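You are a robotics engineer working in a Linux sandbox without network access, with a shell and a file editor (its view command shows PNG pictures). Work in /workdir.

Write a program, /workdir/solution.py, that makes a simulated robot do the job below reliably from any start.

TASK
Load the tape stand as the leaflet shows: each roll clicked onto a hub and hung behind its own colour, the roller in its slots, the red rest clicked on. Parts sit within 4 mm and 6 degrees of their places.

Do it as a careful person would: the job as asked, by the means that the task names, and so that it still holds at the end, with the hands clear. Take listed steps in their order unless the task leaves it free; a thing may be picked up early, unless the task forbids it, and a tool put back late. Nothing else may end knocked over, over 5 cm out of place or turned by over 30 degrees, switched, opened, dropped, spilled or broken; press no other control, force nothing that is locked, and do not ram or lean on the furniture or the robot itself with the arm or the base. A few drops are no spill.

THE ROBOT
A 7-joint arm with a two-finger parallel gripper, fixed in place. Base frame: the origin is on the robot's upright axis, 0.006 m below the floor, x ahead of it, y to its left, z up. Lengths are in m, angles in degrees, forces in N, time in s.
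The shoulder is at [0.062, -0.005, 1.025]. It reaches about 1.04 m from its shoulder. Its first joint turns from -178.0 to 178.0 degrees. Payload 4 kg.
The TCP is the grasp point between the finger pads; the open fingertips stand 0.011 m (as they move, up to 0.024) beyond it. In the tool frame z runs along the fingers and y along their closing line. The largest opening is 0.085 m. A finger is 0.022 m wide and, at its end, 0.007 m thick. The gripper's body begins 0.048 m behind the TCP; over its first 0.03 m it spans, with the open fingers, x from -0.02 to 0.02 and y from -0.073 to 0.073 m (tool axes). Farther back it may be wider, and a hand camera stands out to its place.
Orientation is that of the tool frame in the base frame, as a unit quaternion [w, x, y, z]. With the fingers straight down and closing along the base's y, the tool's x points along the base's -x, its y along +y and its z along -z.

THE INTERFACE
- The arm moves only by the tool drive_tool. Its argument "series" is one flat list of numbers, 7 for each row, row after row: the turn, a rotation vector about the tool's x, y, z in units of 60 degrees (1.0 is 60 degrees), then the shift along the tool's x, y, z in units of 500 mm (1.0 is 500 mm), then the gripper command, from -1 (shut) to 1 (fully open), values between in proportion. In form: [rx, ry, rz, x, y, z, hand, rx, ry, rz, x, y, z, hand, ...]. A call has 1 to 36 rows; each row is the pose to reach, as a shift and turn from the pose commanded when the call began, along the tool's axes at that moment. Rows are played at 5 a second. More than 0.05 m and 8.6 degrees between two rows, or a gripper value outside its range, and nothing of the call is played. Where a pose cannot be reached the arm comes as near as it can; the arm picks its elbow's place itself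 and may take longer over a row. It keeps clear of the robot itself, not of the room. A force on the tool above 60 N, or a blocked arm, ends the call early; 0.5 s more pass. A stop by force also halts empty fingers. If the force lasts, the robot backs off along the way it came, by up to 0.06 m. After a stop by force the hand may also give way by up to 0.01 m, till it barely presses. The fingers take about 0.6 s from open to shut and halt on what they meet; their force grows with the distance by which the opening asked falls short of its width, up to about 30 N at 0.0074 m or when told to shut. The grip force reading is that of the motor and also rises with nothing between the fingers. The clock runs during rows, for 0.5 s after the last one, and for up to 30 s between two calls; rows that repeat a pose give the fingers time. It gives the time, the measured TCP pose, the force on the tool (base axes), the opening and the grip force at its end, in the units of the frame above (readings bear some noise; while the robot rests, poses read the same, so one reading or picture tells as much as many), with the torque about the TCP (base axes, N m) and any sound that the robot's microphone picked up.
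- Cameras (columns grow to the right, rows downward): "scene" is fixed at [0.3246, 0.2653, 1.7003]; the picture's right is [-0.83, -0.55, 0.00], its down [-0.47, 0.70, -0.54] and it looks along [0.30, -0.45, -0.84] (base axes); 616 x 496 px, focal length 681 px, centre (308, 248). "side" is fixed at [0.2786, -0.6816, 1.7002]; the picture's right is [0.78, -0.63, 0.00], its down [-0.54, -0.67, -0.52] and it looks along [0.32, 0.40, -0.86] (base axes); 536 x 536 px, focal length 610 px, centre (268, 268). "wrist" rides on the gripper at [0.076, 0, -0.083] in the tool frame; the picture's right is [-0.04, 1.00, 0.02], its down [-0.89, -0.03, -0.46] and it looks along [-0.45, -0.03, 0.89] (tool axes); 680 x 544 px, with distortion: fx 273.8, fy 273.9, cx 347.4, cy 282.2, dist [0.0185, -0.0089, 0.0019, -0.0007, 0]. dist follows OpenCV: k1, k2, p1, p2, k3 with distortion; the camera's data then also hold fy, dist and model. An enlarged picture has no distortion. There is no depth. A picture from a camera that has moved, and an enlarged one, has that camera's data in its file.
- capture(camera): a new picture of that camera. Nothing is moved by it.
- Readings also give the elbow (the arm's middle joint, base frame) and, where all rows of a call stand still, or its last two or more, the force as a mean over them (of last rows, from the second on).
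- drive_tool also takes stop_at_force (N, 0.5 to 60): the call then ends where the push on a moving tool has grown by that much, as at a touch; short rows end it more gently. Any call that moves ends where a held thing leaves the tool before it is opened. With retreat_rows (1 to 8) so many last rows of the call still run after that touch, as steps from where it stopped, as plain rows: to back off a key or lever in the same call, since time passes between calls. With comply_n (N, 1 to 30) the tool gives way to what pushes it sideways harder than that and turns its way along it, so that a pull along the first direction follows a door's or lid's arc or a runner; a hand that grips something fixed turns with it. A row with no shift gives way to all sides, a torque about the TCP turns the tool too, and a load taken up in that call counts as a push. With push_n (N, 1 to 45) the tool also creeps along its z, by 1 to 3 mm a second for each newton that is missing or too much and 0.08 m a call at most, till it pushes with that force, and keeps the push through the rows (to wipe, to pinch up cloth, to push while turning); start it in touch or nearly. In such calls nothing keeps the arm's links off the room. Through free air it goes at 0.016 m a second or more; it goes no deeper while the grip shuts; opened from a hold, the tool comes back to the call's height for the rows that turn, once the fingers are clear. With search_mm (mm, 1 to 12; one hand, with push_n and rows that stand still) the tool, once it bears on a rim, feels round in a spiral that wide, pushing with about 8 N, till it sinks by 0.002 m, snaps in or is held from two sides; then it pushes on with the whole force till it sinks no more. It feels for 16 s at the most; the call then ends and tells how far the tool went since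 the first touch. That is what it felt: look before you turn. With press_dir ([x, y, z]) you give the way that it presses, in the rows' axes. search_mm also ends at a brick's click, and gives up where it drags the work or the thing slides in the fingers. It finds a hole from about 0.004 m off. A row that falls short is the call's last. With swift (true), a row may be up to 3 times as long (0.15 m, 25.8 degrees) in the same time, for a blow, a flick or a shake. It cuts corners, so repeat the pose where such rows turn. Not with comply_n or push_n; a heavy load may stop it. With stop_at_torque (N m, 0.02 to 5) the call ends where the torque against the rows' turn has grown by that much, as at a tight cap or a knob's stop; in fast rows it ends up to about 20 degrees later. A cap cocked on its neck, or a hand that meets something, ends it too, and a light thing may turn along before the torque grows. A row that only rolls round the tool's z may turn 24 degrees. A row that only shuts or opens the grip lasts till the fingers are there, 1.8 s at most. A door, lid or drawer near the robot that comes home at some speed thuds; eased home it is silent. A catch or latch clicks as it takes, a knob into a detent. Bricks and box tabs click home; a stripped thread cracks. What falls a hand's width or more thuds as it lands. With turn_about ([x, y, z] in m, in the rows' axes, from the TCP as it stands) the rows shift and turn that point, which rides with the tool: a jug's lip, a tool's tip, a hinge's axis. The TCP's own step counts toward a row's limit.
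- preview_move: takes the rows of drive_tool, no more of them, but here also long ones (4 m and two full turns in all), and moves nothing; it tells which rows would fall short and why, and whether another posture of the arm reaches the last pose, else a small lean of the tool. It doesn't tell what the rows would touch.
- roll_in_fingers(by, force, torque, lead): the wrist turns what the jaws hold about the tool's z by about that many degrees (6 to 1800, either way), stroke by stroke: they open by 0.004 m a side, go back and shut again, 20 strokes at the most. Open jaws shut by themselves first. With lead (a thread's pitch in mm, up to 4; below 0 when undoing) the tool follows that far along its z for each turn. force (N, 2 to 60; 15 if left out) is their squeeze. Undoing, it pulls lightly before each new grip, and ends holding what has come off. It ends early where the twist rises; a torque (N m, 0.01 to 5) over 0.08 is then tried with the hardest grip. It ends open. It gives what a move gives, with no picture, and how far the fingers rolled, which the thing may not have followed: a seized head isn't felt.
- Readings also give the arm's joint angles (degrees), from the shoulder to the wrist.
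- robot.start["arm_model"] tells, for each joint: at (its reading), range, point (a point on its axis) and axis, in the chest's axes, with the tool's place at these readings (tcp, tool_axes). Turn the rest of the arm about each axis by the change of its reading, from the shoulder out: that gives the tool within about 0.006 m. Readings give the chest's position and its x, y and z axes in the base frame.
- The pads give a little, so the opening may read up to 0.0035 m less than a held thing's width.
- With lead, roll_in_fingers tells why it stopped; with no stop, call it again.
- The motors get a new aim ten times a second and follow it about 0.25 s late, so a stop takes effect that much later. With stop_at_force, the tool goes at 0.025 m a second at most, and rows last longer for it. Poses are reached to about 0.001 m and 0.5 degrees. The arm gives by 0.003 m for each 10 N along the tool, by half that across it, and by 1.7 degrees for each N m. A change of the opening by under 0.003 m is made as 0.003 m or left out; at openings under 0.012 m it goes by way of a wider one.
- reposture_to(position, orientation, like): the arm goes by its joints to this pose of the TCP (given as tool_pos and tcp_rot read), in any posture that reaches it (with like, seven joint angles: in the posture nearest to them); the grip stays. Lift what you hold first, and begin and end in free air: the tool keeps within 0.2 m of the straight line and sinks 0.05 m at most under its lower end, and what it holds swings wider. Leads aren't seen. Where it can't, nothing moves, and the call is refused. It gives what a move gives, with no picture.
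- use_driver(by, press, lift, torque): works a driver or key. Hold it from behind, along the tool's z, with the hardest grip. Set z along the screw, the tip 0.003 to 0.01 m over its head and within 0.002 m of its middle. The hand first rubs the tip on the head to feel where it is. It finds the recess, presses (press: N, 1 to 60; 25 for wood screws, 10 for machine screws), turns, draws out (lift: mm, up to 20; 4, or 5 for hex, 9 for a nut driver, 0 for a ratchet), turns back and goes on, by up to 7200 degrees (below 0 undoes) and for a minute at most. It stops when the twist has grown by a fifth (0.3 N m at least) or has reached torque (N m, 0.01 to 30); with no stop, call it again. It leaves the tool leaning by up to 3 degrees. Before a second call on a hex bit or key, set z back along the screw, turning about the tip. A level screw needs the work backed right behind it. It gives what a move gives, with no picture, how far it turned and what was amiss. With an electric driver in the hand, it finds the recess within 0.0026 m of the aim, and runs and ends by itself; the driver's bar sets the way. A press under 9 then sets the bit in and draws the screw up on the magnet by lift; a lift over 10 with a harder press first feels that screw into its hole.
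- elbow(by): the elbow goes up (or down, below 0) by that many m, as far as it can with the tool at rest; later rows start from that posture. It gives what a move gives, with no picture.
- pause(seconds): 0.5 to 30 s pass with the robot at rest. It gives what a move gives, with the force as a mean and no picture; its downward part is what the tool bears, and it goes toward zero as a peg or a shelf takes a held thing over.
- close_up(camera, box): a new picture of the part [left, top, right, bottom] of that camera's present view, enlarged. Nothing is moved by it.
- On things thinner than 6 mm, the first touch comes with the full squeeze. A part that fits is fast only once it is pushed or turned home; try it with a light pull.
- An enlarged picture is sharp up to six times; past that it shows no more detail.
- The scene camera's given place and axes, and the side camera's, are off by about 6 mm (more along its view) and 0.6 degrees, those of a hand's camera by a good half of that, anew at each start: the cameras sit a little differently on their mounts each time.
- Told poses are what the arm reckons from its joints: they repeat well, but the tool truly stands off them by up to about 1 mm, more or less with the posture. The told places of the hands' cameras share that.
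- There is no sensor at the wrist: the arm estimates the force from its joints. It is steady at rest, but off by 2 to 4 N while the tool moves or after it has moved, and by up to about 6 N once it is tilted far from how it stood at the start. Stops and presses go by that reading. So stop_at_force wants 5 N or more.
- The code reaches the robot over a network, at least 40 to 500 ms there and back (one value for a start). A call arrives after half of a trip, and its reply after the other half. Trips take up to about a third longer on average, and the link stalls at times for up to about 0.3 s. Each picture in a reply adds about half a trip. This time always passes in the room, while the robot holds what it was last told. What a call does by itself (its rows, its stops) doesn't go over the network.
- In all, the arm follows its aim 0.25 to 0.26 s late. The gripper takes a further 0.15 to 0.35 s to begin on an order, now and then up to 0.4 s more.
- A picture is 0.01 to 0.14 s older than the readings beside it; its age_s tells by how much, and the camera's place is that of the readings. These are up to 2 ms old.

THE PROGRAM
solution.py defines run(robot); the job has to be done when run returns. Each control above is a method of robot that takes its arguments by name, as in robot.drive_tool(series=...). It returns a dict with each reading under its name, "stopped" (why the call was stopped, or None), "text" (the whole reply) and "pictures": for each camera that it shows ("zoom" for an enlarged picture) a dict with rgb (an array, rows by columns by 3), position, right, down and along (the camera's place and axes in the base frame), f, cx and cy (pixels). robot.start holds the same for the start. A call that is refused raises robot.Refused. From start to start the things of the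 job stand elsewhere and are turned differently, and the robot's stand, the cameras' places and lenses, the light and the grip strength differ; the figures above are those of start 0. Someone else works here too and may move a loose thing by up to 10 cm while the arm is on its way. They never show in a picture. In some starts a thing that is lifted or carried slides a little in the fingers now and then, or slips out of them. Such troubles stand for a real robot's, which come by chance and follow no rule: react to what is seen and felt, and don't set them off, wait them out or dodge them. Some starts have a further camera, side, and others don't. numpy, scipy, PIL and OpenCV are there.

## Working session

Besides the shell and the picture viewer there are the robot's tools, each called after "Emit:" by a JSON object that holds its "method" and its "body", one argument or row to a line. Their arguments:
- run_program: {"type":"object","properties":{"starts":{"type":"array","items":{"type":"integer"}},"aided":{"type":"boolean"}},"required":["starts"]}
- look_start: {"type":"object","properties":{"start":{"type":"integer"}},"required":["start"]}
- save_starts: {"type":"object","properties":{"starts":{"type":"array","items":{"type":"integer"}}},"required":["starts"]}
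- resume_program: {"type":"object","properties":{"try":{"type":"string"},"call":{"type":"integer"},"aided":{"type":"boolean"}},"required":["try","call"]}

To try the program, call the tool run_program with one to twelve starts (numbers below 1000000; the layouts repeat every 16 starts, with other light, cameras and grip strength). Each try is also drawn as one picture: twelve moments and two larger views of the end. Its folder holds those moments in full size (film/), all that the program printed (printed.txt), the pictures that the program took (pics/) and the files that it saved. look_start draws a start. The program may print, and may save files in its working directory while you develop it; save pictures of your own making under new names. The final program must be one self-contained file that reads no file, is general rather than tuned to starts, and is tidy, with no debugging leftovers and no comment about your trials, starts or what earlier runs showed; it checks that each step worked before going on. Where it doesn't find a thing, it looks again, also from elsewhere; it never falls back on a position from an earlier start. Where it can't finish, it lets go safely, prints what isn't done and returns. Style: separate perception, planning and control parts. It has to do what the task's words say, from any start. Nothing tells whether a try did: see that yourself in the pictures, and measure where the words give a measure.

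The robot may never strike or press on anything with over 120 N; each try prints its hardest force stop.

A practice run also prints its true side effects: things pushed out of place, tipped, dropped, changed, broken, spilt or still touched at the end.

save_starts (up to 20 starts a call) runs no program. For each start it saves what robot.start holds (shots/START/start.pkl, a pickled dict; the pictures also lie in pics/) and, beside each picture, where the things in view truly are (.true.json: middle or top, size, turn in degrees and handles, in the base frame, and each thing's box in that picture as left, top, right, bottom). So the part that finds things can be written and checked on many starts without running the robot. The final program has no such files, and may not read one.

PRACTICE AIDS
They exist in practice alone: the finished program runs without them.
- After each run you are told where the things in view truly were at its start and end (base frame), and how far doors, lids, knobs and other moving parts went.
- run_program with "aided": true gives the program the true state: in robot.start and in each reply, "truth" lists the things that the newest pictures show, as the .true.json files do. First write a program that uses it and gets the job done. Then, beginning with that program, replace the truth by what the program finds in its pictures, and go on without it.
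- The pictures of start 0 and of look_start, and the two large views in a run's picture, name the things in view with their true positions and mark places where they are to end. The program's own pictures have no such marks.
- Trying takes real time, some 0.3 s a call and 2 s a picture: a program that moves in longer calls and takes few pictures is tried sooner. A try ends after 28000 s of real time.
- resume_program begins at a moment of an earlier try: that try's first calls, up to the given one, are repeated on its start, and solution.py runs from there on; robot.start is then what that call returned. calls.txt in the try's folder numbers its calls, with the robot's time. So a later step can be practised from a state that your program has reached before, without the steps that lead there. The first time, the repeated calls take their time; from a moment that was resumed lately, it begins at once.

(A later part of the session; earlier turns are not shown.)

```bash
cd /workdir && cat dev/build.sh && wc -l src/*.py && cat src/a_geometry.py src/b_shape.py src/c_kit.py
```

```text
#!/bin/bash
# build.sh [final] [extra files]
cd /workdir
cat src/[a-z]_*.py > solution.py
if [ "$1" != final ]; then cat dev/hooks.py "$@" >> solution.py; fi
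python -c "import ast;ast.parse(open('solution.py').read())" && wc -l solution.py
  113 src/a_geometry.py
  133 src/b_shape.py
  263 src/c_kit.py
  599 src/d_perception.py
  352 src/e_planning.py
  152 src/f_control.py
  371 src/g_job.py
 1983 total
"""Load the tape stand: rolls clicked onto hubs and hung, the roller slotted, the rest clicked on.

The file has five parts: geometry, the shapes of the kit and the hand, perception,
planning and control. The job itself is at the end.
"""
import itertools
import re
from collections import deque, namedtuple
from functools import cached_property, lru_cache

import cv2
import numpy as np
from scipy.optimize import least_squares
from scipy.spatial import ConvexHull
from scipy.spatial.transform import Rotation

# ======================================================================================
# Geometry
# ======================================================================================

X, Y, Z = np.eye(3)
MM = 0.001


def unit(v):
    v = np.asarray(v, float)
    return v / np.maximum(np.linalg.norm(v, axis=-1, keepdims=True), 1e-12)


def length(v):
    return float(np.linalg.norm(v))


def spin(rotvec):
    """Rotation matrix of a rotation vector in radians."""
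    return cv2.Rodrigues(np.array(rotvec, float))[0]


def turn(axis, degrees):
    return spin(unit(axis) * np.radians(degrees))


def turn_of(R):
    """Rotation vector of a matrix, in degrees."""
    return Rotation.from_matrix(R).as_rotvec(degrees=True)


def angle(a, b):
    return float(np.degrees(np.arctan2(length(np.cross(a, b)), np.dot(a, b))))


def swing(a, b):
    """The smallest rotation that takes direction a to direction b."""
    axis = np.cross(a, b)
    if length(axis) < 1e-9:
        axis = np.cross(a, X if abs(unit(a)[0]) < 0.9 else Y)
    return turn(axis, angle(a, b))


def heading(v):
    return float(np.degrees(np.arctan2(v[1], v[0])))


def level(v):
    return np.array([v[0], v[1], 0.0])


class Pose:
    """A frame: its axes (the columns of R) and its origin p."""

    def __init__(self, R=np.eye(3), p=(0, 0, 0)):
        self.R, self.p = np.array(R, float), np.array(p, float)

    x = property(lambda self: self.R[:, 0])
    y = property(lambda self: self.R[:, 1])
    z = property(lambda self: self.R[:, 2])

    def __matmul__(self, other):
        return Pose(self.R @ other.R, self.out(other.p))

    def inverse(self):
        return Pose(self.R.T, -self.R.T @ self.p)

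    def out(self, points):
        """Points of this frame, in the outer frame."""
        return np.asarray(points) @ self.R.T + self.p

    def into(self, points):
        """Points of the outer frame, in this frame."""
        return (np.asarray(points) - self.p) @ self.R

    def shifted(self, by):
        return Pose(self.R, self.p + by)

    def turned(self, R, about=None):
        about = self.p if about is None else about
        return Pose(R @ self.R, about + R @ (self.p - about))

    def matrix(self):
        M = np.eye(4)
        M[:3, :3], M[:3, 3] = self.R, self.p
        return M

    def gap(self, other):
        """The distance and the angle between two poses."""
        return length(other.p - self.p), length(turn_of(self.R.T @ other.R))


def frame(x, z):
    return np.stack([x, np.cross(z, x), z], 1)


DOWN = frame(X, -Z)


# ======================================================================================
# Shapes. The kit is drawn in mm at its nominal size; its real size is measured.
# ======================================================================================

class Shape:
    """A rigid thing: edges to match against pictures, and convex solids that fill it."""

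    def __init__(self, spacing=2.1):
        self.spacing = spacing
        self.points, self.tangents = np.zeros((0, 3)), np.zeros((0, 3))
        self.cylinders, self.solids, self.planes = [], [], []

    def add_edges(self, points, tangents):
        self.points = np.vstack([self.points, points])
        self.tangents = np.vstack([self.tangents, tangents])

    def along(self, a, b):
        a, b = np.asarray(a, float), np.asarray(b, float)
        n = max(1, int(length(b - a) / self.spacing))
        return a + np.outer((np.arange(n) + 0.5) / n, b - a), np.tile(unit(b - a), (n, 1))

    def line(self, a, b):
        self.add_edges(*self.along(a, b))

    def loop(self, corners):
        for a, b in zip(corners, np.roll(corners, -1, axis=0)):
            self.line(a, b)

    @staticmethod
    def spokes(n):
        t = np.arange(n) * 2 * np.pi / n
        return np.stack([np.cos(t), np.sin(t), 0 * t], 1)

    def ring(self, centre, radius):
        spokes = self.spokes(max(10, int(2 * np.pi * radius / self.spacing)))
        self.add_edges(centre + radius * spokes, np.cross(Z, spokes))

    def solid(self, corners):
        corners = np.array(corners, float)
        self.solids.append(corners)
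        self.planes.append(np.unique(ConvexHull(corners).equations.round(5), axis=0))

    def box(self, xs, ys, zs):
        self.solid(list(itertools.product(xs, ys, zs)))

    def drum(self, radius, z0, z1, at=(0, 0)):
        self.solid(np.vstack([radius * self.spokes(20) + (*at, z) for z in (z0, z1)]))

    def cylinder(self, radius, z0, z1, at=(0, 0)):
        for z in (z0, z1):
            self.ring((*at, z), radius)
        self.cylinders.append((np.array([*at, z0]), np.array([*at, z1]), radius))
        self.drum(radius, z0, z1, at)

    def include(self, other, offset):
        self.add_edges(other.points + offset, other.tangents)
        self.cylinders += [(a + offset, b + offset, r) for a, b, r in other.cylinders]
        for corners in other.solids:
            self.solid(corners + offset)

    def corners(self):
        return np.vstack(self.solids)

    @cached_property
    def cloud(self):
        """Points spread thinly over the shape, for clearance checks."""
        sides = [self.edges_from(eye)[0] for eye in (1e4 * X, 1e4 * Y)]
        points = np.vstack([self.corners()] + sides)
        return points[np.unique((points / 4).round(), axis=0, return_index=True)[1]]

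    def edges_from(self, eye):
        """Points and tangents of the sharp edges and of the cylinders' outlines."""
        parts = [(self.points, self.tangents)]
        for a, b, radius in self.cylinders:
            toward = level(eye - a)
            if length(toward) > 1.5 * radius:
                c = radius / length(toward)
                for s in (np.sqrt(1 - c * c), -np.sqrt(1 - c * c)):
                    side = radius * (c * unit(toward) + s * np.cross(Z, unit(toward)))
                    parts.append(self.along(a + side, b + side))
        return np.vstack([p for p, _ in parts]), np.vstack([t for _, t in parts])

    def hides(self, points, eye, grow):
        """Which of the points have one of the solids between themselves and the eye."""
        hidden = np.zeros(len(points), bool)
        for planes in self.planes:
            here = points @ planes[:, :3].T + planes[:, 3] - grow
            there = planes[:, :3] @ eye + planes[:, 3] - grow
            if there.max() < 0:
                continue
            crossing = here / (here - there + 1e-12)
            enter = np.where(here > there, crossing, 0).max(1)
            leave = np.where(here <= there, crossing, 1).min(1)
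            hidden |= np.maximum(enter, 0) < np.minimum(leave, 1)
        return hidden

    def distance(self, points):
        """About how far each point lies outside the shape."""
        return np.min([(points @ p[:, :3].T + p[:, 3]).max(1) for p in self.planes], axis=0)


class Thing:
    """A shape at a pose and a size (m for each mm of its drawing)."""

    def __init__(self, shape, pose, scale, kind=None, colour=None):
        self.shape, self.pose, self.scale = shape, pose, scale
        self.kind, self.colour, self.name = kind, colour, colour or kind

    def at(self, pose):
        return Thing(self.shape, pose, self.scale, self.kind, self.colour)

    def out(self, points):
        return self.pose.out(np.asarray(points, float) * self.scale)

    def into(self, points):
        return self.pose.into(points) / self.scale

    def corners(self):
        return self.out(self.shape.corners())

    def cloud(self):
        return self.out(self.shape.cloud)

    def hides(self, points, eye, grow):
        return self.shape.hides(self.into(points), self.into(eye), grow)

    def distance(self, points):
        return self.shape.distance(self.into(points)) * self.scale

    def bottom(self):
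        return self.corners()[:, 2].min()


# The stand's frame: origin under the middle of its base, x to its back, y to its left.
BASE_TOP, STAND_TOP = 19.8, 65.0
BAY_PITCH, BAY_X, BAY_Z = 64.55, 42.7, 55.7
ROLLER_X, ROLLER_Z = -13.5, 41.6
PIN_X, PIN_Y, POST_TOP = -45.8, 95.8, 37.8
LABEL_X = -66.9
BOARD_X, BOARD_Y, BOARD_THICKNESS = (-121, 151), (-424, 424), 12
SOCKET_PLACES, SOCKET_TOP = [(-45.4, 191.8), (-45.4, 277.6), (-45.4, 363.4)], 11.8
ROLL_RADIUS, ROLL_HALF = 28.6, 9.5
BARREL_RADIUS, FLANGE_RADIUS, FLANGE_BACK = 12.5, 18, 12.5
BAR_HALF_WIDTH, REST_HALF_HEIGHT = 9.0, 7.9


def add_fork(shape, x, y, top):
    """An upright plate with a chamfered slot."""
    half = [(4.7, top - 13.3), (4.7, top - 5.1), (8.55, top), (11, top), (18, BASE_TOP)]
    profile = half + [(-a, z) for a, z in half[::-1]]
    faces = (y - 2.45, y + 2.45)
    for face in faces:
        shape.loop([(x + a, face, z) for a, z in profile])
    for a, z in profile:
        shape.line((x + a, faces[0], z), (x + a, faces[1], z))
    for side in (1, -1):
        prong = half[1:] + [(4.7, BASE_TOP)]
        shape.solid([(x + side * a, face, z) for a, z in prong for face in faces])
    shape.box((x - 6, x + 6), faces, (BASE_TOP, top - 13.3))


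def rectangle(xs, ys, z):
    return [(xs[0], ys[0], z), (xs[1], ys[0], z), (xs[1], ys[1], z), (xs[0], ys[1], z)]


def stand_shape():
    shape = Shape(2.4)
    shape.box((-80, 80), (-115, 115), (0, BASE_TOP))
    shape.loop(rectangle((LABEL_X - 9.1, LABEL_X + 9.1), (-100.9, 100.9), BASE_TOP))
    for y in (-BAY_PITCH, 0, BAY_PITCH):
        shape.loop(rectangle((LABEL_X - 7.3, LABEL_X + 7.3), (y - 29.2, y + 29.2), BASE_TOP))
        for side in (1, -1):
            add_fork(shape, BAY_X, y + side * 16.35, STAND_TOP)
    for side in (1, -1):
        add_fork(shape, ROLLER_X, side * 94.45, 50.8)
        shape.cylinder(7.5, BASE_TOP, POST_TOP, (PIN_X, side * PIN_Y))
        shape.cylinder(4, POST_TOP, 43.5, (PIN_X, side * PIN_Y))
        shape.ring((PIN_X, side * PIN_Y, 45.8), 2.5)
    return shape


def roll_shape():
    shape = Shape(1.5)
    shape.cylinder(ROLL_RADIUS, -ROLL_HALF, ROLL_HALF)
    for z, radius in itertools.product((-ROLL_HALF, ROLL_HALF), (12.85, 15.0)):
        shape.ring((0, 0, z), radius)
    return shape


def hub_shape():
    """Its z runs from the flange to the barrel's free end."""
    shape = Shape(1.2)
    shape.cylinder(FLANGE_RADIUS, -FLANGE_BACK, -ROLL_HALF)
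    shape.cylinder(BARREL_RADIUS, -ROLL_HALF, 7.5)
    shape.ring((0, 0, 9.7), 10.8)
    shape.drum(10.8, 0, 9.7)
    shape.cylinder(7.5, 9.7, 12.7)
    shape.cylinder(4, 12.7, 22.7)
    shape.cylinder(4, -22.6, -FLANGE_BACK)
    for z in (23.7, -23.6):
        shape.ring((0, 0, z), 3)
    return shape


def spool_shape():
    """A roll on its hub."""
    shape = hub_shape()
    shape.include(roll_shape(), np.zeros(3))
    return shape


def socket_shape():
    shape = Shape(1.2)
    shape.cylinder(15, 0, SOCKET_TOP)
    shape.ring((0, 0, SOCKET_TOP), 4.7)
    return shape


def roller_shape():
    shape = Shape(1.5)
    shape.cylinder(BAR_HALF_WIDTH, -90.1, 90.1)
    shape.cylinder(4, -100, 100)
    return shape


def rest_shape():
    shape = Shape(1.5)
    xs, ys = (-BAR_HALF_WIDTH, BAR_HALF_WIDTH), (-106.8, 106.8)
    zs = (-REST_HALF_HEIGHT, REST_HALF_HEIGHT)
    shape.box(xs, ys, zs)
    for z in zs:
        shape.loop(rectangle(xs, ys, z))
        for y in (-PIN_Y, PIN_Y):
            shape.ring((0, y, z), 4.55)
    for x, y in itertools.product(xs, ys):
        shape.line((x, y, zs[0]), (x, y, zs[1]))
    return shape


def cradle_shape():
    """The two saddles on the board in which the roller is laid out."""
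    shape = Shape(4)
    for y, (xs, top) in itertools.product((-353, -212), (((-70, -64), 14), ((-64, -46), 5),
                                                         ((-46, -40), 14))):
        shape.box(xs, (y - 6, y + 6), (0, top))
        shape.loop(rectangle(xs, (y - 6, y + 6), top))
    return shape


def backdrop_shape():
    """The room behind the board in which the leaflet stands."""
    shape = Shape()
    outline = [(160, -20), (290, 330), (600, 330), (600, -20)]
    shape.solid([(x, y, z) for x, z in outline for y in (-370, 370)])
    return shape


def ground_shape():
    """The table, the board and the stand's base plate."""
    shape = Shape(5)
    shape.box((-2000, 2000), (-2000, 2000), (-500, -BOARD_THICKNESS))
    shape.box(BOARD_X, BOARD_Y, (-100, 0))
    shape.box((-80, 80), (-115, 115), (-100, BASE_TOP))
    shape.loop(rectangle(BOARD_X, BOARD_Y, 0))
    shape.loop(rectangle((-80, 80), (-115, 115), BASE_TOP))
    return shape


def fingertip(opening):
    """How far the fingertips stand beyond the TCP at an opening (both in m)."""
    return -0.033 + np.sqrt(0.057 ** 2 - (opening / 2 - 0.006) ** 2)


@lru_cache(maxsize=None)
def hand_shape(opening_mm):
    """The gripper with its camera, in mm in the tool frame."""
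    shape, w, tip = Shape(), opening_mm / 2, fingertip(opening_mm * MM) / MM
    for s in (1, -1):
        shape.box((-11, 11), (s * w, s * (w + 7)), (tip - 39, tip))
        rib = [(7, w, tip - 5), (7, w + 10.5, tip - 5), (7, w + 13, tip - 14),
               (8, w + 14, tip - 42), (8, w, tip - 42)]
        links = [(14, w + 3, tip - 38), (14, w + 18, tip - 38), (14, w + 31, tip - 50),
                 (19, w + 1, tip - 54), (20, 8, -85), (20, 57 + w / 2.5, -85),
                 (20, 57 + w / 2.5, -68)]
        for corners in (rib, links):
            shape.solid([(t * x, s * y, z) for x, y, z in corners for t in (1, -1)])
    shape.box((-20, 20), (-34, 34), (-95, -48))
    shape.drum(42, -330, -94)
    shape.box((62, 106), (-24, 24), (-114, -73))
    shape.box((-54, -28), (-19, 19), (-116, -75))
    shape.box((30, 78), (-47, 47), (-160, -132))
    return shape


def hand_at(tool, opening):
    return Thing(hand_shape(round(opening / MM)), tool, MM)


STAND, SOCKET, CRADLE = stand_shape(), socket_shape(), cradle_shape()
BACKDROP, GROUND = backdrop_shape(), ground_shape()
SHAPES = {"roll": roll_shape(), "hub": hub_shape(), "spool": spool_shape(),
          "roller": roller_shape(), "rest": rest_shape()}
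TAPE_COLOURS, BARS = ("pink", "green", "orange"), ("roller", "rest")
FULL_OPENING = 0.085
PADS = np.array([0, 0, 0.012])  # About where the pads meet a part, in the tool frame.


def attitudes(*rows):
    """From rows of tilt about y, tilt about x and the middle's height: (axes, height)."""
    return [(turn(X, pitch) @ turn(Y, tilt), height) for tilt, pitch, height in rows]


# How each part lies on a flat top, how it may lie on other things, and how it can be let
# go on a flat top so that it ends up handy.
LYING = {"roll": attitudes((0, 0, 9.5), (90, 0, 28.6)),
         "hub": attitudes((0, 0, 24.5), (36, 0, 21.2), (108, 0, 13.6)),
         "spool": attitudes((0, 0, 24.5), (30, 0, 22.3), (90, 0, 28.6)),
         "roller": attitudes((0, 90, 12)),
         "rest": attitudes((0, 0, 7.9))}
PROPPED = {kind: attitudes(*[(tilt, 0, height) for tilt in (0, 22, 45, 65, 88)
                             for height in (25, 50)]) for kind in ("roll", "spool")}
PROPPED["hub"] = attitudes(*[(tilt, 0, 28) for tilt in (20, 60, 85, 130, 170)])
PROPPED.update({kind: attitudes(*[(0, flat + pitch, height) for pitch, height in (
    (6, 20), (14, 32), (22, 45), (0, 32), (8, 48), (0, 60), (14, 65))])
    for kind, flat in (("roller", 90), ("rest", 0))})
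LAID_OUT = {"roll": attitudes((0, 0, 9.5), (25, 0, 20.7), (50, 0, 28)),
            "hub": attitudes((36, 0, 21.2), (48, 0, 21.8)),
            "spool": attitudes((30, 0, 22.5), (150, 0, 22.5), (55, 0, 29), (125, 0, 29)),
            "roller": attitudes((0, 90, 9), (0, 100, 26)),
            "rest": attitudes((0, 0, 7.9), (39, 0, 11.8), (0, 10, 26.5))}


class Scene:
    """What is known of the bench: the stand, the board's fittings and the parts."""

    def __init__(self, stand, bay_colours):
        self.stand, self.scale, self.bay_colours = stand, stand.scale, bay_colours
        self.ground, self.backdrop, self.cradle = (
            Thing(shape, stand.pose, stand.scale) for shape in (GROUND, BACKDROP, CRADLE))
        self.sockets = [Thing(SOCKET, Pose(stand.pose.R, stand.out((x, y, 0))), stand.scale)
                        for x, y in SOCKET_PLACES]
        self.loose, self.placed, self.last_seen = [], {}, {}
        self.clicked = set()  # The names of the parts that have been heard to click.
        self.fallen = set()  # The names of those that lie as they fell.
        self.hints = {}  # For each name, where that part lay last and where it was going.

    def part(self, kind, colour, pose):
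        return Thing(SHAPES[kind], pose, self.scale, kind, colour)

    def things(self, but=None):
        """All that stands on the ground, except for one loose part."""
        loose = [t for t in self.loose if but is None or not self.same(t, but)]
        return [self.stand, self.cradle, *self.sockets, *self.placed.values(), *loose]

    @staticmethod
    def same(a, b):
        return a.name == b.name and (a.kind != "hub" or length(a.pose.p - b.pose.p) < 0.018)

    def named(self, name):
        return [part for part in self.loose if part.name == name]

    def sort_of(self, name):
        """The kind and the colour of the part of a name."""
        if name in TAPE_COLOURS:
            return "spool" if name in self.clicked else "roll", name
        return name, None

    def missing(self, name):
        """How many parts of a name are neither in their places nor known to lie somewhere."""
        count = len(set(TAPE_COLOURS) - self.clicked) if name == "hub" else name not in self.placed
        return count - len(self.named(name))

    def forget(self, part):
        self.loose = [t for t in self.loose if not self.same(t, part)]

    def note(self, part):
        self.forget(part)
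        self.loose.append(part)
        self.last_seen[part.name] = part.pose.p

    def socket_under(self, part):
        near = [s for s in self.sockets if length(level(s.pose.p - part.pose.p)) < 0.006]
        return near[0] if near else None

    def gap_under(self, part):
        """A part's room over the ground; below 0 if it would reach into it."""
        return self.ground.distance(part.cloud()).min()

    def floor_at(self, point):
        """The height of the flat top under a point."""
        x, y, _ = self.stand.into(point)
        on_board = BOARD_X[0] < x < BOARD_X[1] and BOARD_Y[0] < y < BOARD_Y[1]
        z = BASE_TOP if abs(x) < 80 and abs(y) < 115 else 0 if on_board else -BOARD_THICKNESS
        return self.stand.pose.p[2] + z * self.scale
```

```bash
cd /workdir && cat src/e_planning.py src/f_control.py
```

```text
# ======================================================================================
# Planning
# ======================================================================================

# ---- The arm's reach, with the elbow upright ----

SHOULDER = np.array([0.06, 0, 1.025])
UPPER_ARM, FOREARM, WRIST_TO_TCP = 0.4208, 0.3143, 0.3096

# For some joints: the lowest angle used, the comfortable range, and the highest angle used.
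JOINT_RANGES = {3: (16, 42, 120, 140), 4: (-160, -120, 120, 160),
                5: (12, 30, 98, 113), 6: (-163, -125, 125, 163)}


def joints_for(tools):
    """The joint angles for each of some tool poses, given as matrices."""
    tools = np.reshape(tools, (-1, 4, 4))
    wrist = tools[:, :3, 3] - WRIST_TO_TCP * tools[:, :3, 2] - SHOULDER
    span = np.linalg.norm(wrist, axis=1)
    bend = np.arccos(np.clip((span ** 2 - UPPER_ARM ** 2 - FOREARM ** 2)
                             / (2 * UPPER_ARM * FOREARM), -1, 1))
    pan = np.arctan2(wrist[:, 1], wrist[:, 0])
    pitch = np.arccos(wrist[:, 2] / span) - np.arctan2(FOREARM * np.sin(bend),
                                                       UPPER_ARM + FOREARM * np.cos(bend))
    forearm = Rotation.from_euler("ZY", np.c_[pan, pitch + bend])
    W = forearm.inv().as_matrix() @ tools[:, :3, :3] @ turn(Z, 180)
    return np.degrees(np.c_[pan, pitch, 0 * pan, bend, -np.arctan2(W[:, 1, 2], W[:, 0, 2]),
                            np.arccos(np.clip(W[:, 2, 2], -1, 1)),
                            -np.arctan2(W[:, 2, 1], -W[:, 2, 0])])


def tool_for(q):
    upper = turn(Z, q[0]) @ turn(Y, q[1])
    lower = upper @ turn(Z, -q[2]) @ turn(Y, q[3])
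    R = lower @ turn(Z, -q[4]) @ turn(Y, q[5]) @ turn(Z, 180 - q[6])
    return Pose(R, SHOULDER + (UPPER_ARM * upper + FOREARM * lower + WRIST_TO_TCP * R) @ Z)


def strain(tools, shift=0):
    """The cost of each tool pose: none in the joints' middle ranges, infinite out of reach."""
    tools = np.array(tools).reshape(-1, 4, 4)
    tools[:, :3, 3] += shift
    q, cost = joints_for(tools), 0
    for joint, (lowest, low, high, highest) in JOINT_RANGES.items():
        excess = np.maximum((low - q[:, joint]) / (low - lowest),
                            (q[:, joint] - high) / (highest - high))
        cost = cost + np.where(excess < 1, np.maximum(excess, 0) ** 2, np.inf)
    return cost


# ---- Room for the hand ----

APPROACH, HOVER, LIFT = 0.055, 0.045, 0.03


class Room:
    """Tells how much room there is among the known things, leaving out one loose part."""

    def __init__(self, scene, but=None):
        self.scene = scene
        self.cloud = np.vstack([thing.cloud() for thing in scene.things(but)])

    def around(self, thing):
        corners = thing.corners()
        near = ((self.cloud > corners.min(0) - 0.03) & (self.cloud < corners.max(0) + 0.03)).all(1)
        return min(thing.distance(self.cloud[near]).min(initial=0.03),
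                   self.scene.backdrop.distance(corners).min())

    def under(self, hand):
        """The hand's room over the ground, less a margin that grows away from the fingertips."""
        margin = 0.04 * MM * np.maximum(-hand.shape.corners()[:, 2], 0)
        return (self.scene.ground.distance(hand.corners()) - margin).min()

    def crowding(self, tool, width, opening):
        """The cost of the hand's coming in along its fingers and closing on a width."""
        hands = [hand_at(tool, width)] + [hand_at(tool.shifted(-back * tool.z), opening)
                                          for back in (0, 0.015, 0.035, APPROACH)]
        if min(self.under(hand) for hand in hands[:2]) < 0.001:
            return np.inf
        gap = 0.008
        for hand in hands:
            gap = min(gap, self.around(hand))
            if gap < 0.001:
                return np.inf
        return ((0.008 - gap) / 0.005) ** 2


def raised(tool, load, height):
    """The pose lifted till the hand and its load are over a height, and drawn back
    toward the robot as far as its reach asks."""
    things = carried(tool, load)
    lift = max(0, height - min(thing.bottom() for thing in things))
    inward = unit(level(SHOULDER - tool.p + WRIST_TO_TCP * tool.z))
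    shifts = lift * Z + np.outer(np.linspace(0, lift, 9), inward)
    costs = strain([tool.matrix()] * len(shifts), shifts) + np.linspace(0, 2, 9)
    return tool.shifted(shifts[costs.argmin()])


def carried(tool, load):
    """The hand at a pose, and the load that it holds there."""
    return [hand_at(tool, 0.07)] + ([load.at(tool @ load.pose)] if load else [])


def plan_route(scene, start, goal, load):
    """Postures to pass by the joints, from above the start to above the goal."""
    room, board = Room(scene), scene.stand.pose.p[2]

    def is_clear(a, b):
        steps = 2 + int(abs(b - a).max() / 4 + abs(b - a)[:4].max() / 1.5)
        return all(thing.bottom() > board + 0.045 and room.around(thing) > 0.014
                   for q in np.linspace(a, b, steps) for thing in carried(tool_for(q), load))

    for height in board + np.array([0.06, 0.08, 0.1, 0.12, 0.15, 0.19, 0.24]):
        a, b = joints_for([raised(end, load, height).matrix() for end in (start, goal)])
        middle = tool_for((a + b) / 2)
        detours = [joints_for(raised(middle.shifted(-back * X), load, height).matrix())[0]
                   for back in (0, 0.06, 0.14)]
        for route in [[a, b]] + [[a, via, b] for via in detours]:
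            if all(is_clear(*leg) for leg in zip(route, route[1:])):
                return route
    return None


def plan_view(scene, bracket, point, distance, twist=0, slant=0):
    """A tool pose from which the camera sees a point past the fingers. It is twisted and
    slanted about as asked, and leans toward the robot as far as the reach calls for."""
    room, tools, costs = Room(scene), [], []
    outward = turn(Z, heading(point - SHOULDER))
    for lean, roll in itertools.product(range(-30, 66, 5), range(-120, 121, 15)):
        sight = outward @ turn(Y, -lean) @ turn(Z, roll) @ turn(Y, -slant)
        R = sight @ turn(Y, -10) @ DOWN
        tools.append(Pose(R, point + distance * sight @ Z - R @ bracket.p))
        costs.append((lean / 25) ** 2 + ((roll - twist) / 40) ** 2)
    costs = costs + strain([tool.matrix() for tool in tools])
    for i in np.argsort(costs)[:np.isfinite(costs).sum()]:
        hand = hand_at(tools[i], FULL_OPENING)
        if min(room.around(hand), room.under(hand)) > 0.018:
            return tools[i]
    return None


# ---- Grips ----

Hold = namedtuple("Hold", "hand width cost")  # hand: the tool's pose in the part's frame
Stance = namedtuple("Stance", "cost tool opening hold skew")


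def hand_across(width, lean, lowest=None, along=0, short=0):
    """The tool closed along y on a width, leaning about y, its fingertips down to a level."""
    sine, cosine = abs(np.sin(np.radians(lean))), np.cos(np.radians(lean))
    past = 0.007 + 0.004 * sine ** 2 - short
    height = 0 if lowest is None else lowest + past * cosine + 0.011 * sine
    R = turn(Y, -lean) @ DOWN
    return Pose(R, (along, 0, height) - (fingertip(width) - past) * R[:, 2])


def bar_holds(kind, scale):
    """A bar is held deep, and a little toward the camera, which then sees that end of it."""
    width = 2 * BAR_HALF_WIDTH * scale
    axes, depth = {"roller": (Pose(turn(Y, 90)), BAR_HALF_WIDTH * scale),
                   "rest": (Pose(turn(Z, 90)), REST_HALF_HEIGHT * scale)}[kind]
    for lean, along in itertools.product((-10, 0, 10, 20, 30, 40, 48, 54, 60),
                                         (-80, -60, -40, -20, 0, 20, 40, 65)):
        cost = ((along - 20) / 35) ** 2 + ((lean - 10) / 60) ** 2
        for over in (-0.0015, 0.0022, 0.005) if along + 2 * lean >= 20 else ():
            hand = hand_across(width, lean, over - depth, along * scale)
            yield Hold(axes @ hand, width, cost + 140 * (over + 0.0015))
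    if kind == "rest":  # By its upper edge when it lies on its side, to tip it over.
        for lean, along in itertools.product((0, 15, 30, 45), (20, -20, -60)):
            hand = hand_across(2 * depth, lean, width / 2 - 0.006 - lean * 1e-4, along * scale)
            yield Hold(Pose(turn(Y, 90)) @ axes @ hand, 2 * depth, 2 + (lean - along) / 20)


def round_holds(kind, scale):
    """Holds across a diameter; for awkward poses, also by a hub's flange or a roll's faces."""
    width = 2 * scale * (BARREL_RADIUS if kind == "hub" else ROLL_RADIUS)
    if kind == "spool":
        leans = (20, 50, 55, 60, 64, 66, 68, 70, 75, *range(80, 131, 10), 160)
        for lean, side, short in itertools.product(leans, (1, -1), (0, 0.004)):
            yield Hold(hand_across(width, side * lean, short=short), width,
                       200 * short + 0.4 * (side < 0))
    else:
        for lean in (-45, -30, -20, -10, 0, 10, 20, 30, 45, 60):
            yield Hold(hand_across(width, lean, 0.0025 - ROLL_HALF * scale), width,
                       (lean / 40) ** 2)
    if kind == "hub":
        width, flange = 2 * FLANGE_RADIUS * scale, Pose(p=(0, 0, -11 * scale))
        for lean in (75, 90, 105, 130):
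            yield Hold(flange @ hand_across(width, lean, short=0.004), width, 2)
    else:
        width = 2 * ROLL_HALF * scale
        for side in (90, -90):
            hand = hand_across(width, 0, FLANGE_RADIUS * scale + 0.0015)
            yield Hold(Pose(turn(X, side)) @ hand, width, 6)


@lru_cache(maxsize=None)
def symmetries(kind):
    """The turns that leave a kind of part as it is, as matrices."""
    step = {"roll": 15, "hub": 15, "spool": 5, "roller": 5, "rest": 180}[kind]
    flips = (0,) if kind in ("hub", "spool") else (0, 180)
    return np.array([Pose(turn(Y, flip) @ turn(Z, degrees)).matrix()
                     for flip in flips for degrees in range(0, 360, step)])


def stances(kind, poses, hold, rise, near=None, skews=(0,)):
    """The tool poses in reach that have a hold on a part at one of some poses, best first.
    With a skew, the jaws come down askew of a bar and turn it as they close."""
    frames = np.array([pose.matrix() for pose in poses])
    ways = (frames[:, None] @ symmetries(kind)).reshape(-1, 4, 4)
    square, heights = ways @ hold.hand.matrix(), ways[:, 2, 3] - ways[:, 2, 3].min()
    square, heights = (a[square[:, 2, 2] < -0.3] for a in (square, heights))
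    found = []
    for skew in skews if len(square) else ():
        tools = square.copy()
        tools[:, :3, :3] = turn(Z, skew) @ square[:, :3, :3]
        tools[:, :3, 3] += (square - tools)[:, :3, :3] @ PADS
        costs = np.max([strain(tools, shift) for shift in
                        (0, rise * Z, -APPROACH * tools[:, :3, 2])], axis=0)
        costs += 2 * (1 + tools[:, 2, 2]) + 2 * tools[:, 2, 1] ** 2 + abs(skew) / 10
        costs += 0.1 * (1 - tools[:, 0, 0]) + heights / 0.004
        if near is not None:
            costs += 2 * np.linalg.norm(tools[:, :3, :3] - near.R, axis=(1, 2))
        slant = np.radians(abs(skew))
        across = hold.width / np.cos(slant) + 0.032 * np.tan(slant)
        for i in np.flatnonzero(np.isfinite(costs)):
            tool = Pose(tools[i, :3, :3], tools[i, :3, 3])
            found += [Stance(costs[i] + extra, tool, min(across + play, FULL_OPENING), hold, skew)
                      for play, extra in ((0.014, 0), (0.007, 0.7))]
    return sorted(found, key=lambda stance: stance.cost)


def roomiest(room, options, part=None):
    """The best of some stances once their crowding counts. A part to be picked up
    needs room to swing in line with the jaws."""
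    best = Stance(np.inf, None, None, None, 0)
    for stance in options:
        if stance.cost >= best.cost:
            break
        cost = stance.cost + room.crowding(stance.tool, stance.hold.width, stance.opening)
        if cost < best.cost and (part is None or swings_freely(room, part, stance)):
            best = stance._replace(cost=cost)
    return best


def swings_freely(room, part, stance):
    needed = min(0.002, room.around(part) - 0.001) if stance.skew else 0
    angles = np.linspace(0, stance.skew, 1 + abs(stance.skew) // 5)[1:]
    return all(room.around(swung) > needed
               for swung in swivelled(part, stance.tool.out(PADS), angles))


def plan_grip(scene, part, targets):
    """The stance in which to take a part so that it can be put at one of some poses."""
    room, options = Room(scene, part), []
    skews = (0, 15, -15, 30, -30, 45, -45, 57, -57) if part.kind in BARS else (0,)
    for hold in (bar_holds if part.kind in BARS else round_holds)(part.kind, part.scale):
        picks = stances(part.kind, [part.pose], hold, LIFT, skews=skews)
        places = stances(part.kind, targets, hold, HOVER) if picks else []
        if places:
            options.append((hold.cost + picks[0].cost + places[0].cost, hold, picks, places))
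    best, lowest = None, np.inf
    for bound, hold, picks, places in sorted(options, key=lambda option: option[0]):
        if bound >= lowest:
            break
        pick = roomiest(room, picks, part)
        cost = hold.cost + pick.cost + (roomiest(room, places).cost if pick.tool else 0)
        if cost < lowest:
            best, lowest = pick, cost
    return best


def plan_placing(scene, load, width, targets, near=None):
    """The stance that puts the held load at one of some poses."""
    hold = Hold(load.pose.inverse(), width, 0)
    best = roomiest(Room(scene), stances(load.kind, targets, hold, HOVER, near))
    return best if best.tool else None


def plan_letting_go(load, width, point):
    """An upright stance with the load's lowest point at a point, however it is held."""
    tool = Pose(turn(Z, heading(point)) @ DOWN, point)
    rise = point[2] - min(thing.bottom() for thing in carried(tool, load))
    return Stance(0, tool.shifted(rise * Z), min(width + 0.014, FULL_OPENING), None, 0)


def plan_tamping(scene, part):
    """The stance in which the fingertips rest on top of a part, to press it home."""
    opening, top, axes = {"roll": (34 * part.scale, ROLL_HALF, Pose()),
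                          "rest": (0.0, REST_HALF_HEIGHT, Pose(turn(Z, 90)))}[part.kind]
    options = []
    for lean in (0, 8, -8, 16):
        hold = Hold(axes @ hand_across(opening, lean, top * part.scale), opening, abs(lean) / 8)
        options += [stance._replace(cost=stance.cost + hold.cost, opening=opening)
                    for stance in stances(part.kind, [part.pose], hold, LIFT)]
    best = roomiest(Room(scene, part), sorted(options, key=lambda stance: stance.cost))
    return best if best.tool else None


# ---- Where parts go ----

class Seat(namedtuple("Seat", "anchor axes middle entry")):
    """A part's place on another thing, and the height over it at which they engage (mm)."""

    @property
    def pose(self):
        return Pose(self.anchor.pose.R @ self.axes, self.anchor.out(self.middle))


def seat_on_stand(scene, name):
    if name == "rest":
        return Seat(scene.stand, np.eye(3), (PIN_X, 0, POST_TOP + REST_HALF_HEIGHT), 8)
    if name == "roller":
        return Seat(scene.stand, turn(X, 90), (ROLLER_X, 0, ROLLER_Z), 14)
    y = BAY_PITCH * (1 - scene.bay_colours.index(name))
    return Seat(scene.stand, turn(X, 90), (BAY_X, y, BAY_Z), 28)


def seat_on_hub(hub):
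    return Seat(hub, np.eye(3), (0, 0, 0), 20)


def seat_in_socket(socket):
    return Seat(socket, np.eye(3), (0, 0, SOCKET_TOP + FLANGE_BACK + 0.3), 12)


def free_places(scene, part, drops=(0, 0.003, 0.007)):
    """Poses in which to let a part go on the board, nearby and well clear of other things."""
    room, places = Room(scene, part), []
    spots = [scene.stand.out((x, y, 0)) for x in range(-90, 91, 30)
             for y in range(-360, 361, 40) if abs(y) > 150]
    spots.sort(key=lambda spot: length(spot - part.pose.p) + 2 * length(spot - SHOULDER))
    for spot in spots:
        for (R, height), yaw in itertools.product(LAID_OUT[part.kind], range(0, 360, 45)):
            lying = part.at(Pose(scene.stand.pose.R @ turn(Z, yaw) @ R,
                                 spot + height * part.scale * Z))
            x, y, _ = scene.stand.into(lying.corners()).T
            on_board = BOARD_X[0] + 20 < x.min() and abs(y).max() < BOARD_Y[1] - 10
            if on_board and room.around(lying) > 0.022:
                places += [lying.pose.shifted(drop * Z) for drop in drops]
        if len(places) >= 100 * len(LAID_OUT[part.kind]):
            break
    return places


def handy_places(scene, spool, goal):
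    """Free places where a spool lies tilted such that it can go to a goal with one grip."""
    lying = (pose for pose in free_places(scene, spool, drops=(0,)) if abs(pose.z[2]) > 0.8)
    handy = (pose for pose in lying if plan_grip(scene, spool.at(pose), [goal]))
    return list(itertools.islice(handy, 12))


# ======================================================================================
# Control
# ======================================================================================

class Setback(Exception):
    """A step did not work; the job looks again and retries it."""


class Dropped(Setback):
    def __init__(self, part):
        super().__init__(f"the {part.name} slipped out of the fingers")
        self.part = part


class Arm:
    """Moves the arm and the gripper, and keeps their latest readings."""

    TOUCH_FORCE = 7

    def __init__(self, robot):
        self.robot = robot
        self.command = 1.0
        self.load = None  # The held part, with its pose in the tool frame.
        self.clicks = 0
        self.read(robot.start)

    def read(self, reply):
        w, *xyz = reply["tcp_rot"]
        self.tool = Pose(Rotation.from_quat([*xyz, w]).as_matrix(), reply["tool_pos"])
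        self.joints = np.array(reply["joint angles"], float)
        self.force = np.array(reply["contact_force"], float)
        self.opening = float(np.clip(reply["grip_width"], 0, FULL_OPENING))
        self.stopped = reply.get("stopped")
        self.listen(reply)
        self.lost_hold = "left the tool" in (self.stopped or "")
        if self.load and (self.lost_hold or self.opening < 0.004):
            part, self.load = self.held(), None
            raise Dropped(part)

    def listen(self, reply):
        self.clicks += bool(re.search(r"heard:.*(snap|click)", reply.get("text", "")))

    def held(self):
        """The load where it is now."""
        return self.load.at(self.tool @ self.load.pose)

    def play(self, shift, degrees=(0, 0, 0), rows=1, rest=0, **options):
        """Shift (base axes) and turn (tool axes) the tool in even rows, then rest for some."""
        row = np.r_[np.asarray(degrees) / 60, self.tool.R.T @ shift / 0.5]
        shares = np.minimum(np.arange(1, rows + rest + 1) / rows, 1)
        series = np.c_[np.outer(shares, row), np.full(len(shares), self.command)]
        self.read(self.robot.drive_tool(series=series.ravel().tolist(), **options))

    def line(self, goal, step=0.02, rest=0, **options):
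        """Go straight to a pose. Tells whether the way was free."""
        for _ in range(8):
            distance, degrees = self.tool.gap(goal)
            rows = 1 + int(max(distance / step, degrees / 6))
            share = min(rows, 32) / rows
            self.play(share * (goal.p - self.tool.p), share * turn_of(self.tool.R.T @ goal.R),
                      min(rows, 32), rest, **options)
            if (self.stopped or share == 1) and not self.lost_hold:
                break
        return not self.stopped

    def align(self, goal):
        """Go straight to a pose nearby, and correct what the arm misses it by."""
        for _ in range(3):
            distance, degrees = self.tool.gap(goal)
            if distance > 0.0003 or degrees > 0.15:
                self.line(goal, 0.012, rest=2)

    def feel(self, goal, step=0.003):
        """Go slowly to a pose, or up to a touch. Tells how far from it the tool is then."""
        self.line(goal, step, stop_at_force=self.TOUCH_FORCE)
        return length(goal.p - self.tool.p)

    def swing_to(self, joints):
        """Go by the joints to a posture, in legs short enough to keep to the planned way."""
        legs = 1 + int(abs(joints - self.joints).max() / 70)
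        for q in np.linspace(self.joints, joints, legs + 1)[1:]:
            goal = tool_for(q)
            *xyz, w = Rotation.from_matrix(goal.R).as_quat().tolist()
            try:
                self.read(self.robot.reposture_to(position=goal.p.tolist(), orientation=[w, *xyz],
                                                  like=q.tolist()))
            except self.robot.Refused:
                self.line(goal, 0.03)
            if self.stopped:
                raise Setback(f"the arm was stopped on its way: {self.stopped}")

    def open_to(self, opening):
        command = float(np.clip(2 * opening / FULL_OPENING - 1, -1, 1))
        if command != self.command:
            self.command, self.load = command, None
            self.play(np.zeros(3))

    def back_off(self):
        """Draw the fingers away. One that lies under a part first slides out on the level."""
        if abs(self.tool.y[2]) > 0.6:
            self.feel(self.tool.shifted(-0.014 * unit(level(self.tool.z))))
        self.line(self.tool.shifted(-APPROACH * self.tool.z), 0.012, rest=1)

    def lower_and_let_go(self):
        """Lower the load where it is till it touches something, and leave it there."""
        self.load = None
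        self.feel(self.tool.shifted(-0.4 * Z), 0.005)
        self.open_to(self.opening + 0.02)
        self.back_off()

    def press(self, unloaded, limit, travel):
        """Push down harder and harder, giving way sideways, till there is a click, the
        force reaches a limit or the tool has gone too far. Tells whether it clicked."""
        start, clicks, pushed = self.tool.p, self.clicks, np.zeros(3)
        for _ in range(20):
            force = self.force - unloaded
            if self.clicks > clicks or force[2] > limit or start[2] - self.tool.p[2] > travel:
                break
            shift = 0.00015 * level(force) - 0.0025 * Z
            self.play(shift, rest=1)
            pushed = np.zeros(3) if self.stopped else pushed + shift
        self.play(self.tool.p - start - pushed, rows=4, rest=1)
        return self.clicks > clicks


class Camera:
    """Takes pictures with the hand camera."""

    def __init__(self, robot, arm):
        self.robot, self.arm = robot, arm
        self.lens = robot.start["pictures"]["wrist"]
        self.bracket = arm.tool.inverse() @ told_camera(self.lens)
        self.correction = Pose()

    def take(self, points=None, margin=0.015):
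        """A picture of all that is in view, or an enlarged one round some points."""
        size = np.array(np.shape(self.lens["rgb"])[1::-1])
        low, high = np.zeros(2), size
        if points is not None:
            local = (self.arm.tool @ self.bracket @ self.correction).into(points)
            zoom = self.lens["f"] / np.maximum(local[:, 2:], 0.03)
            pixels = local[:, :2] * zoom + (self.lens["cx"], self.lens["cy"])
            low = np.clip((pixels - margin * zoom).min(0), 0, size)
            high = np.clip((pixels + margin * zoom).max(0), 0, size)
            half = np.maximum(high - low, max(size[0] / 6, (high - low).max() / 2)) / 2
            middle = np.clip((low + high) / 2, half, size - half)
            low, high = middle - half, middle + half
        reply = self.robot.close_up(camera="wrist", box=[int(v) for v in (*low, *high)])
        self.arm.listen(reply)
        return Picture(reply["pictures"]["zoom"], self.bracket, self.correction, self.arm.opening)
```

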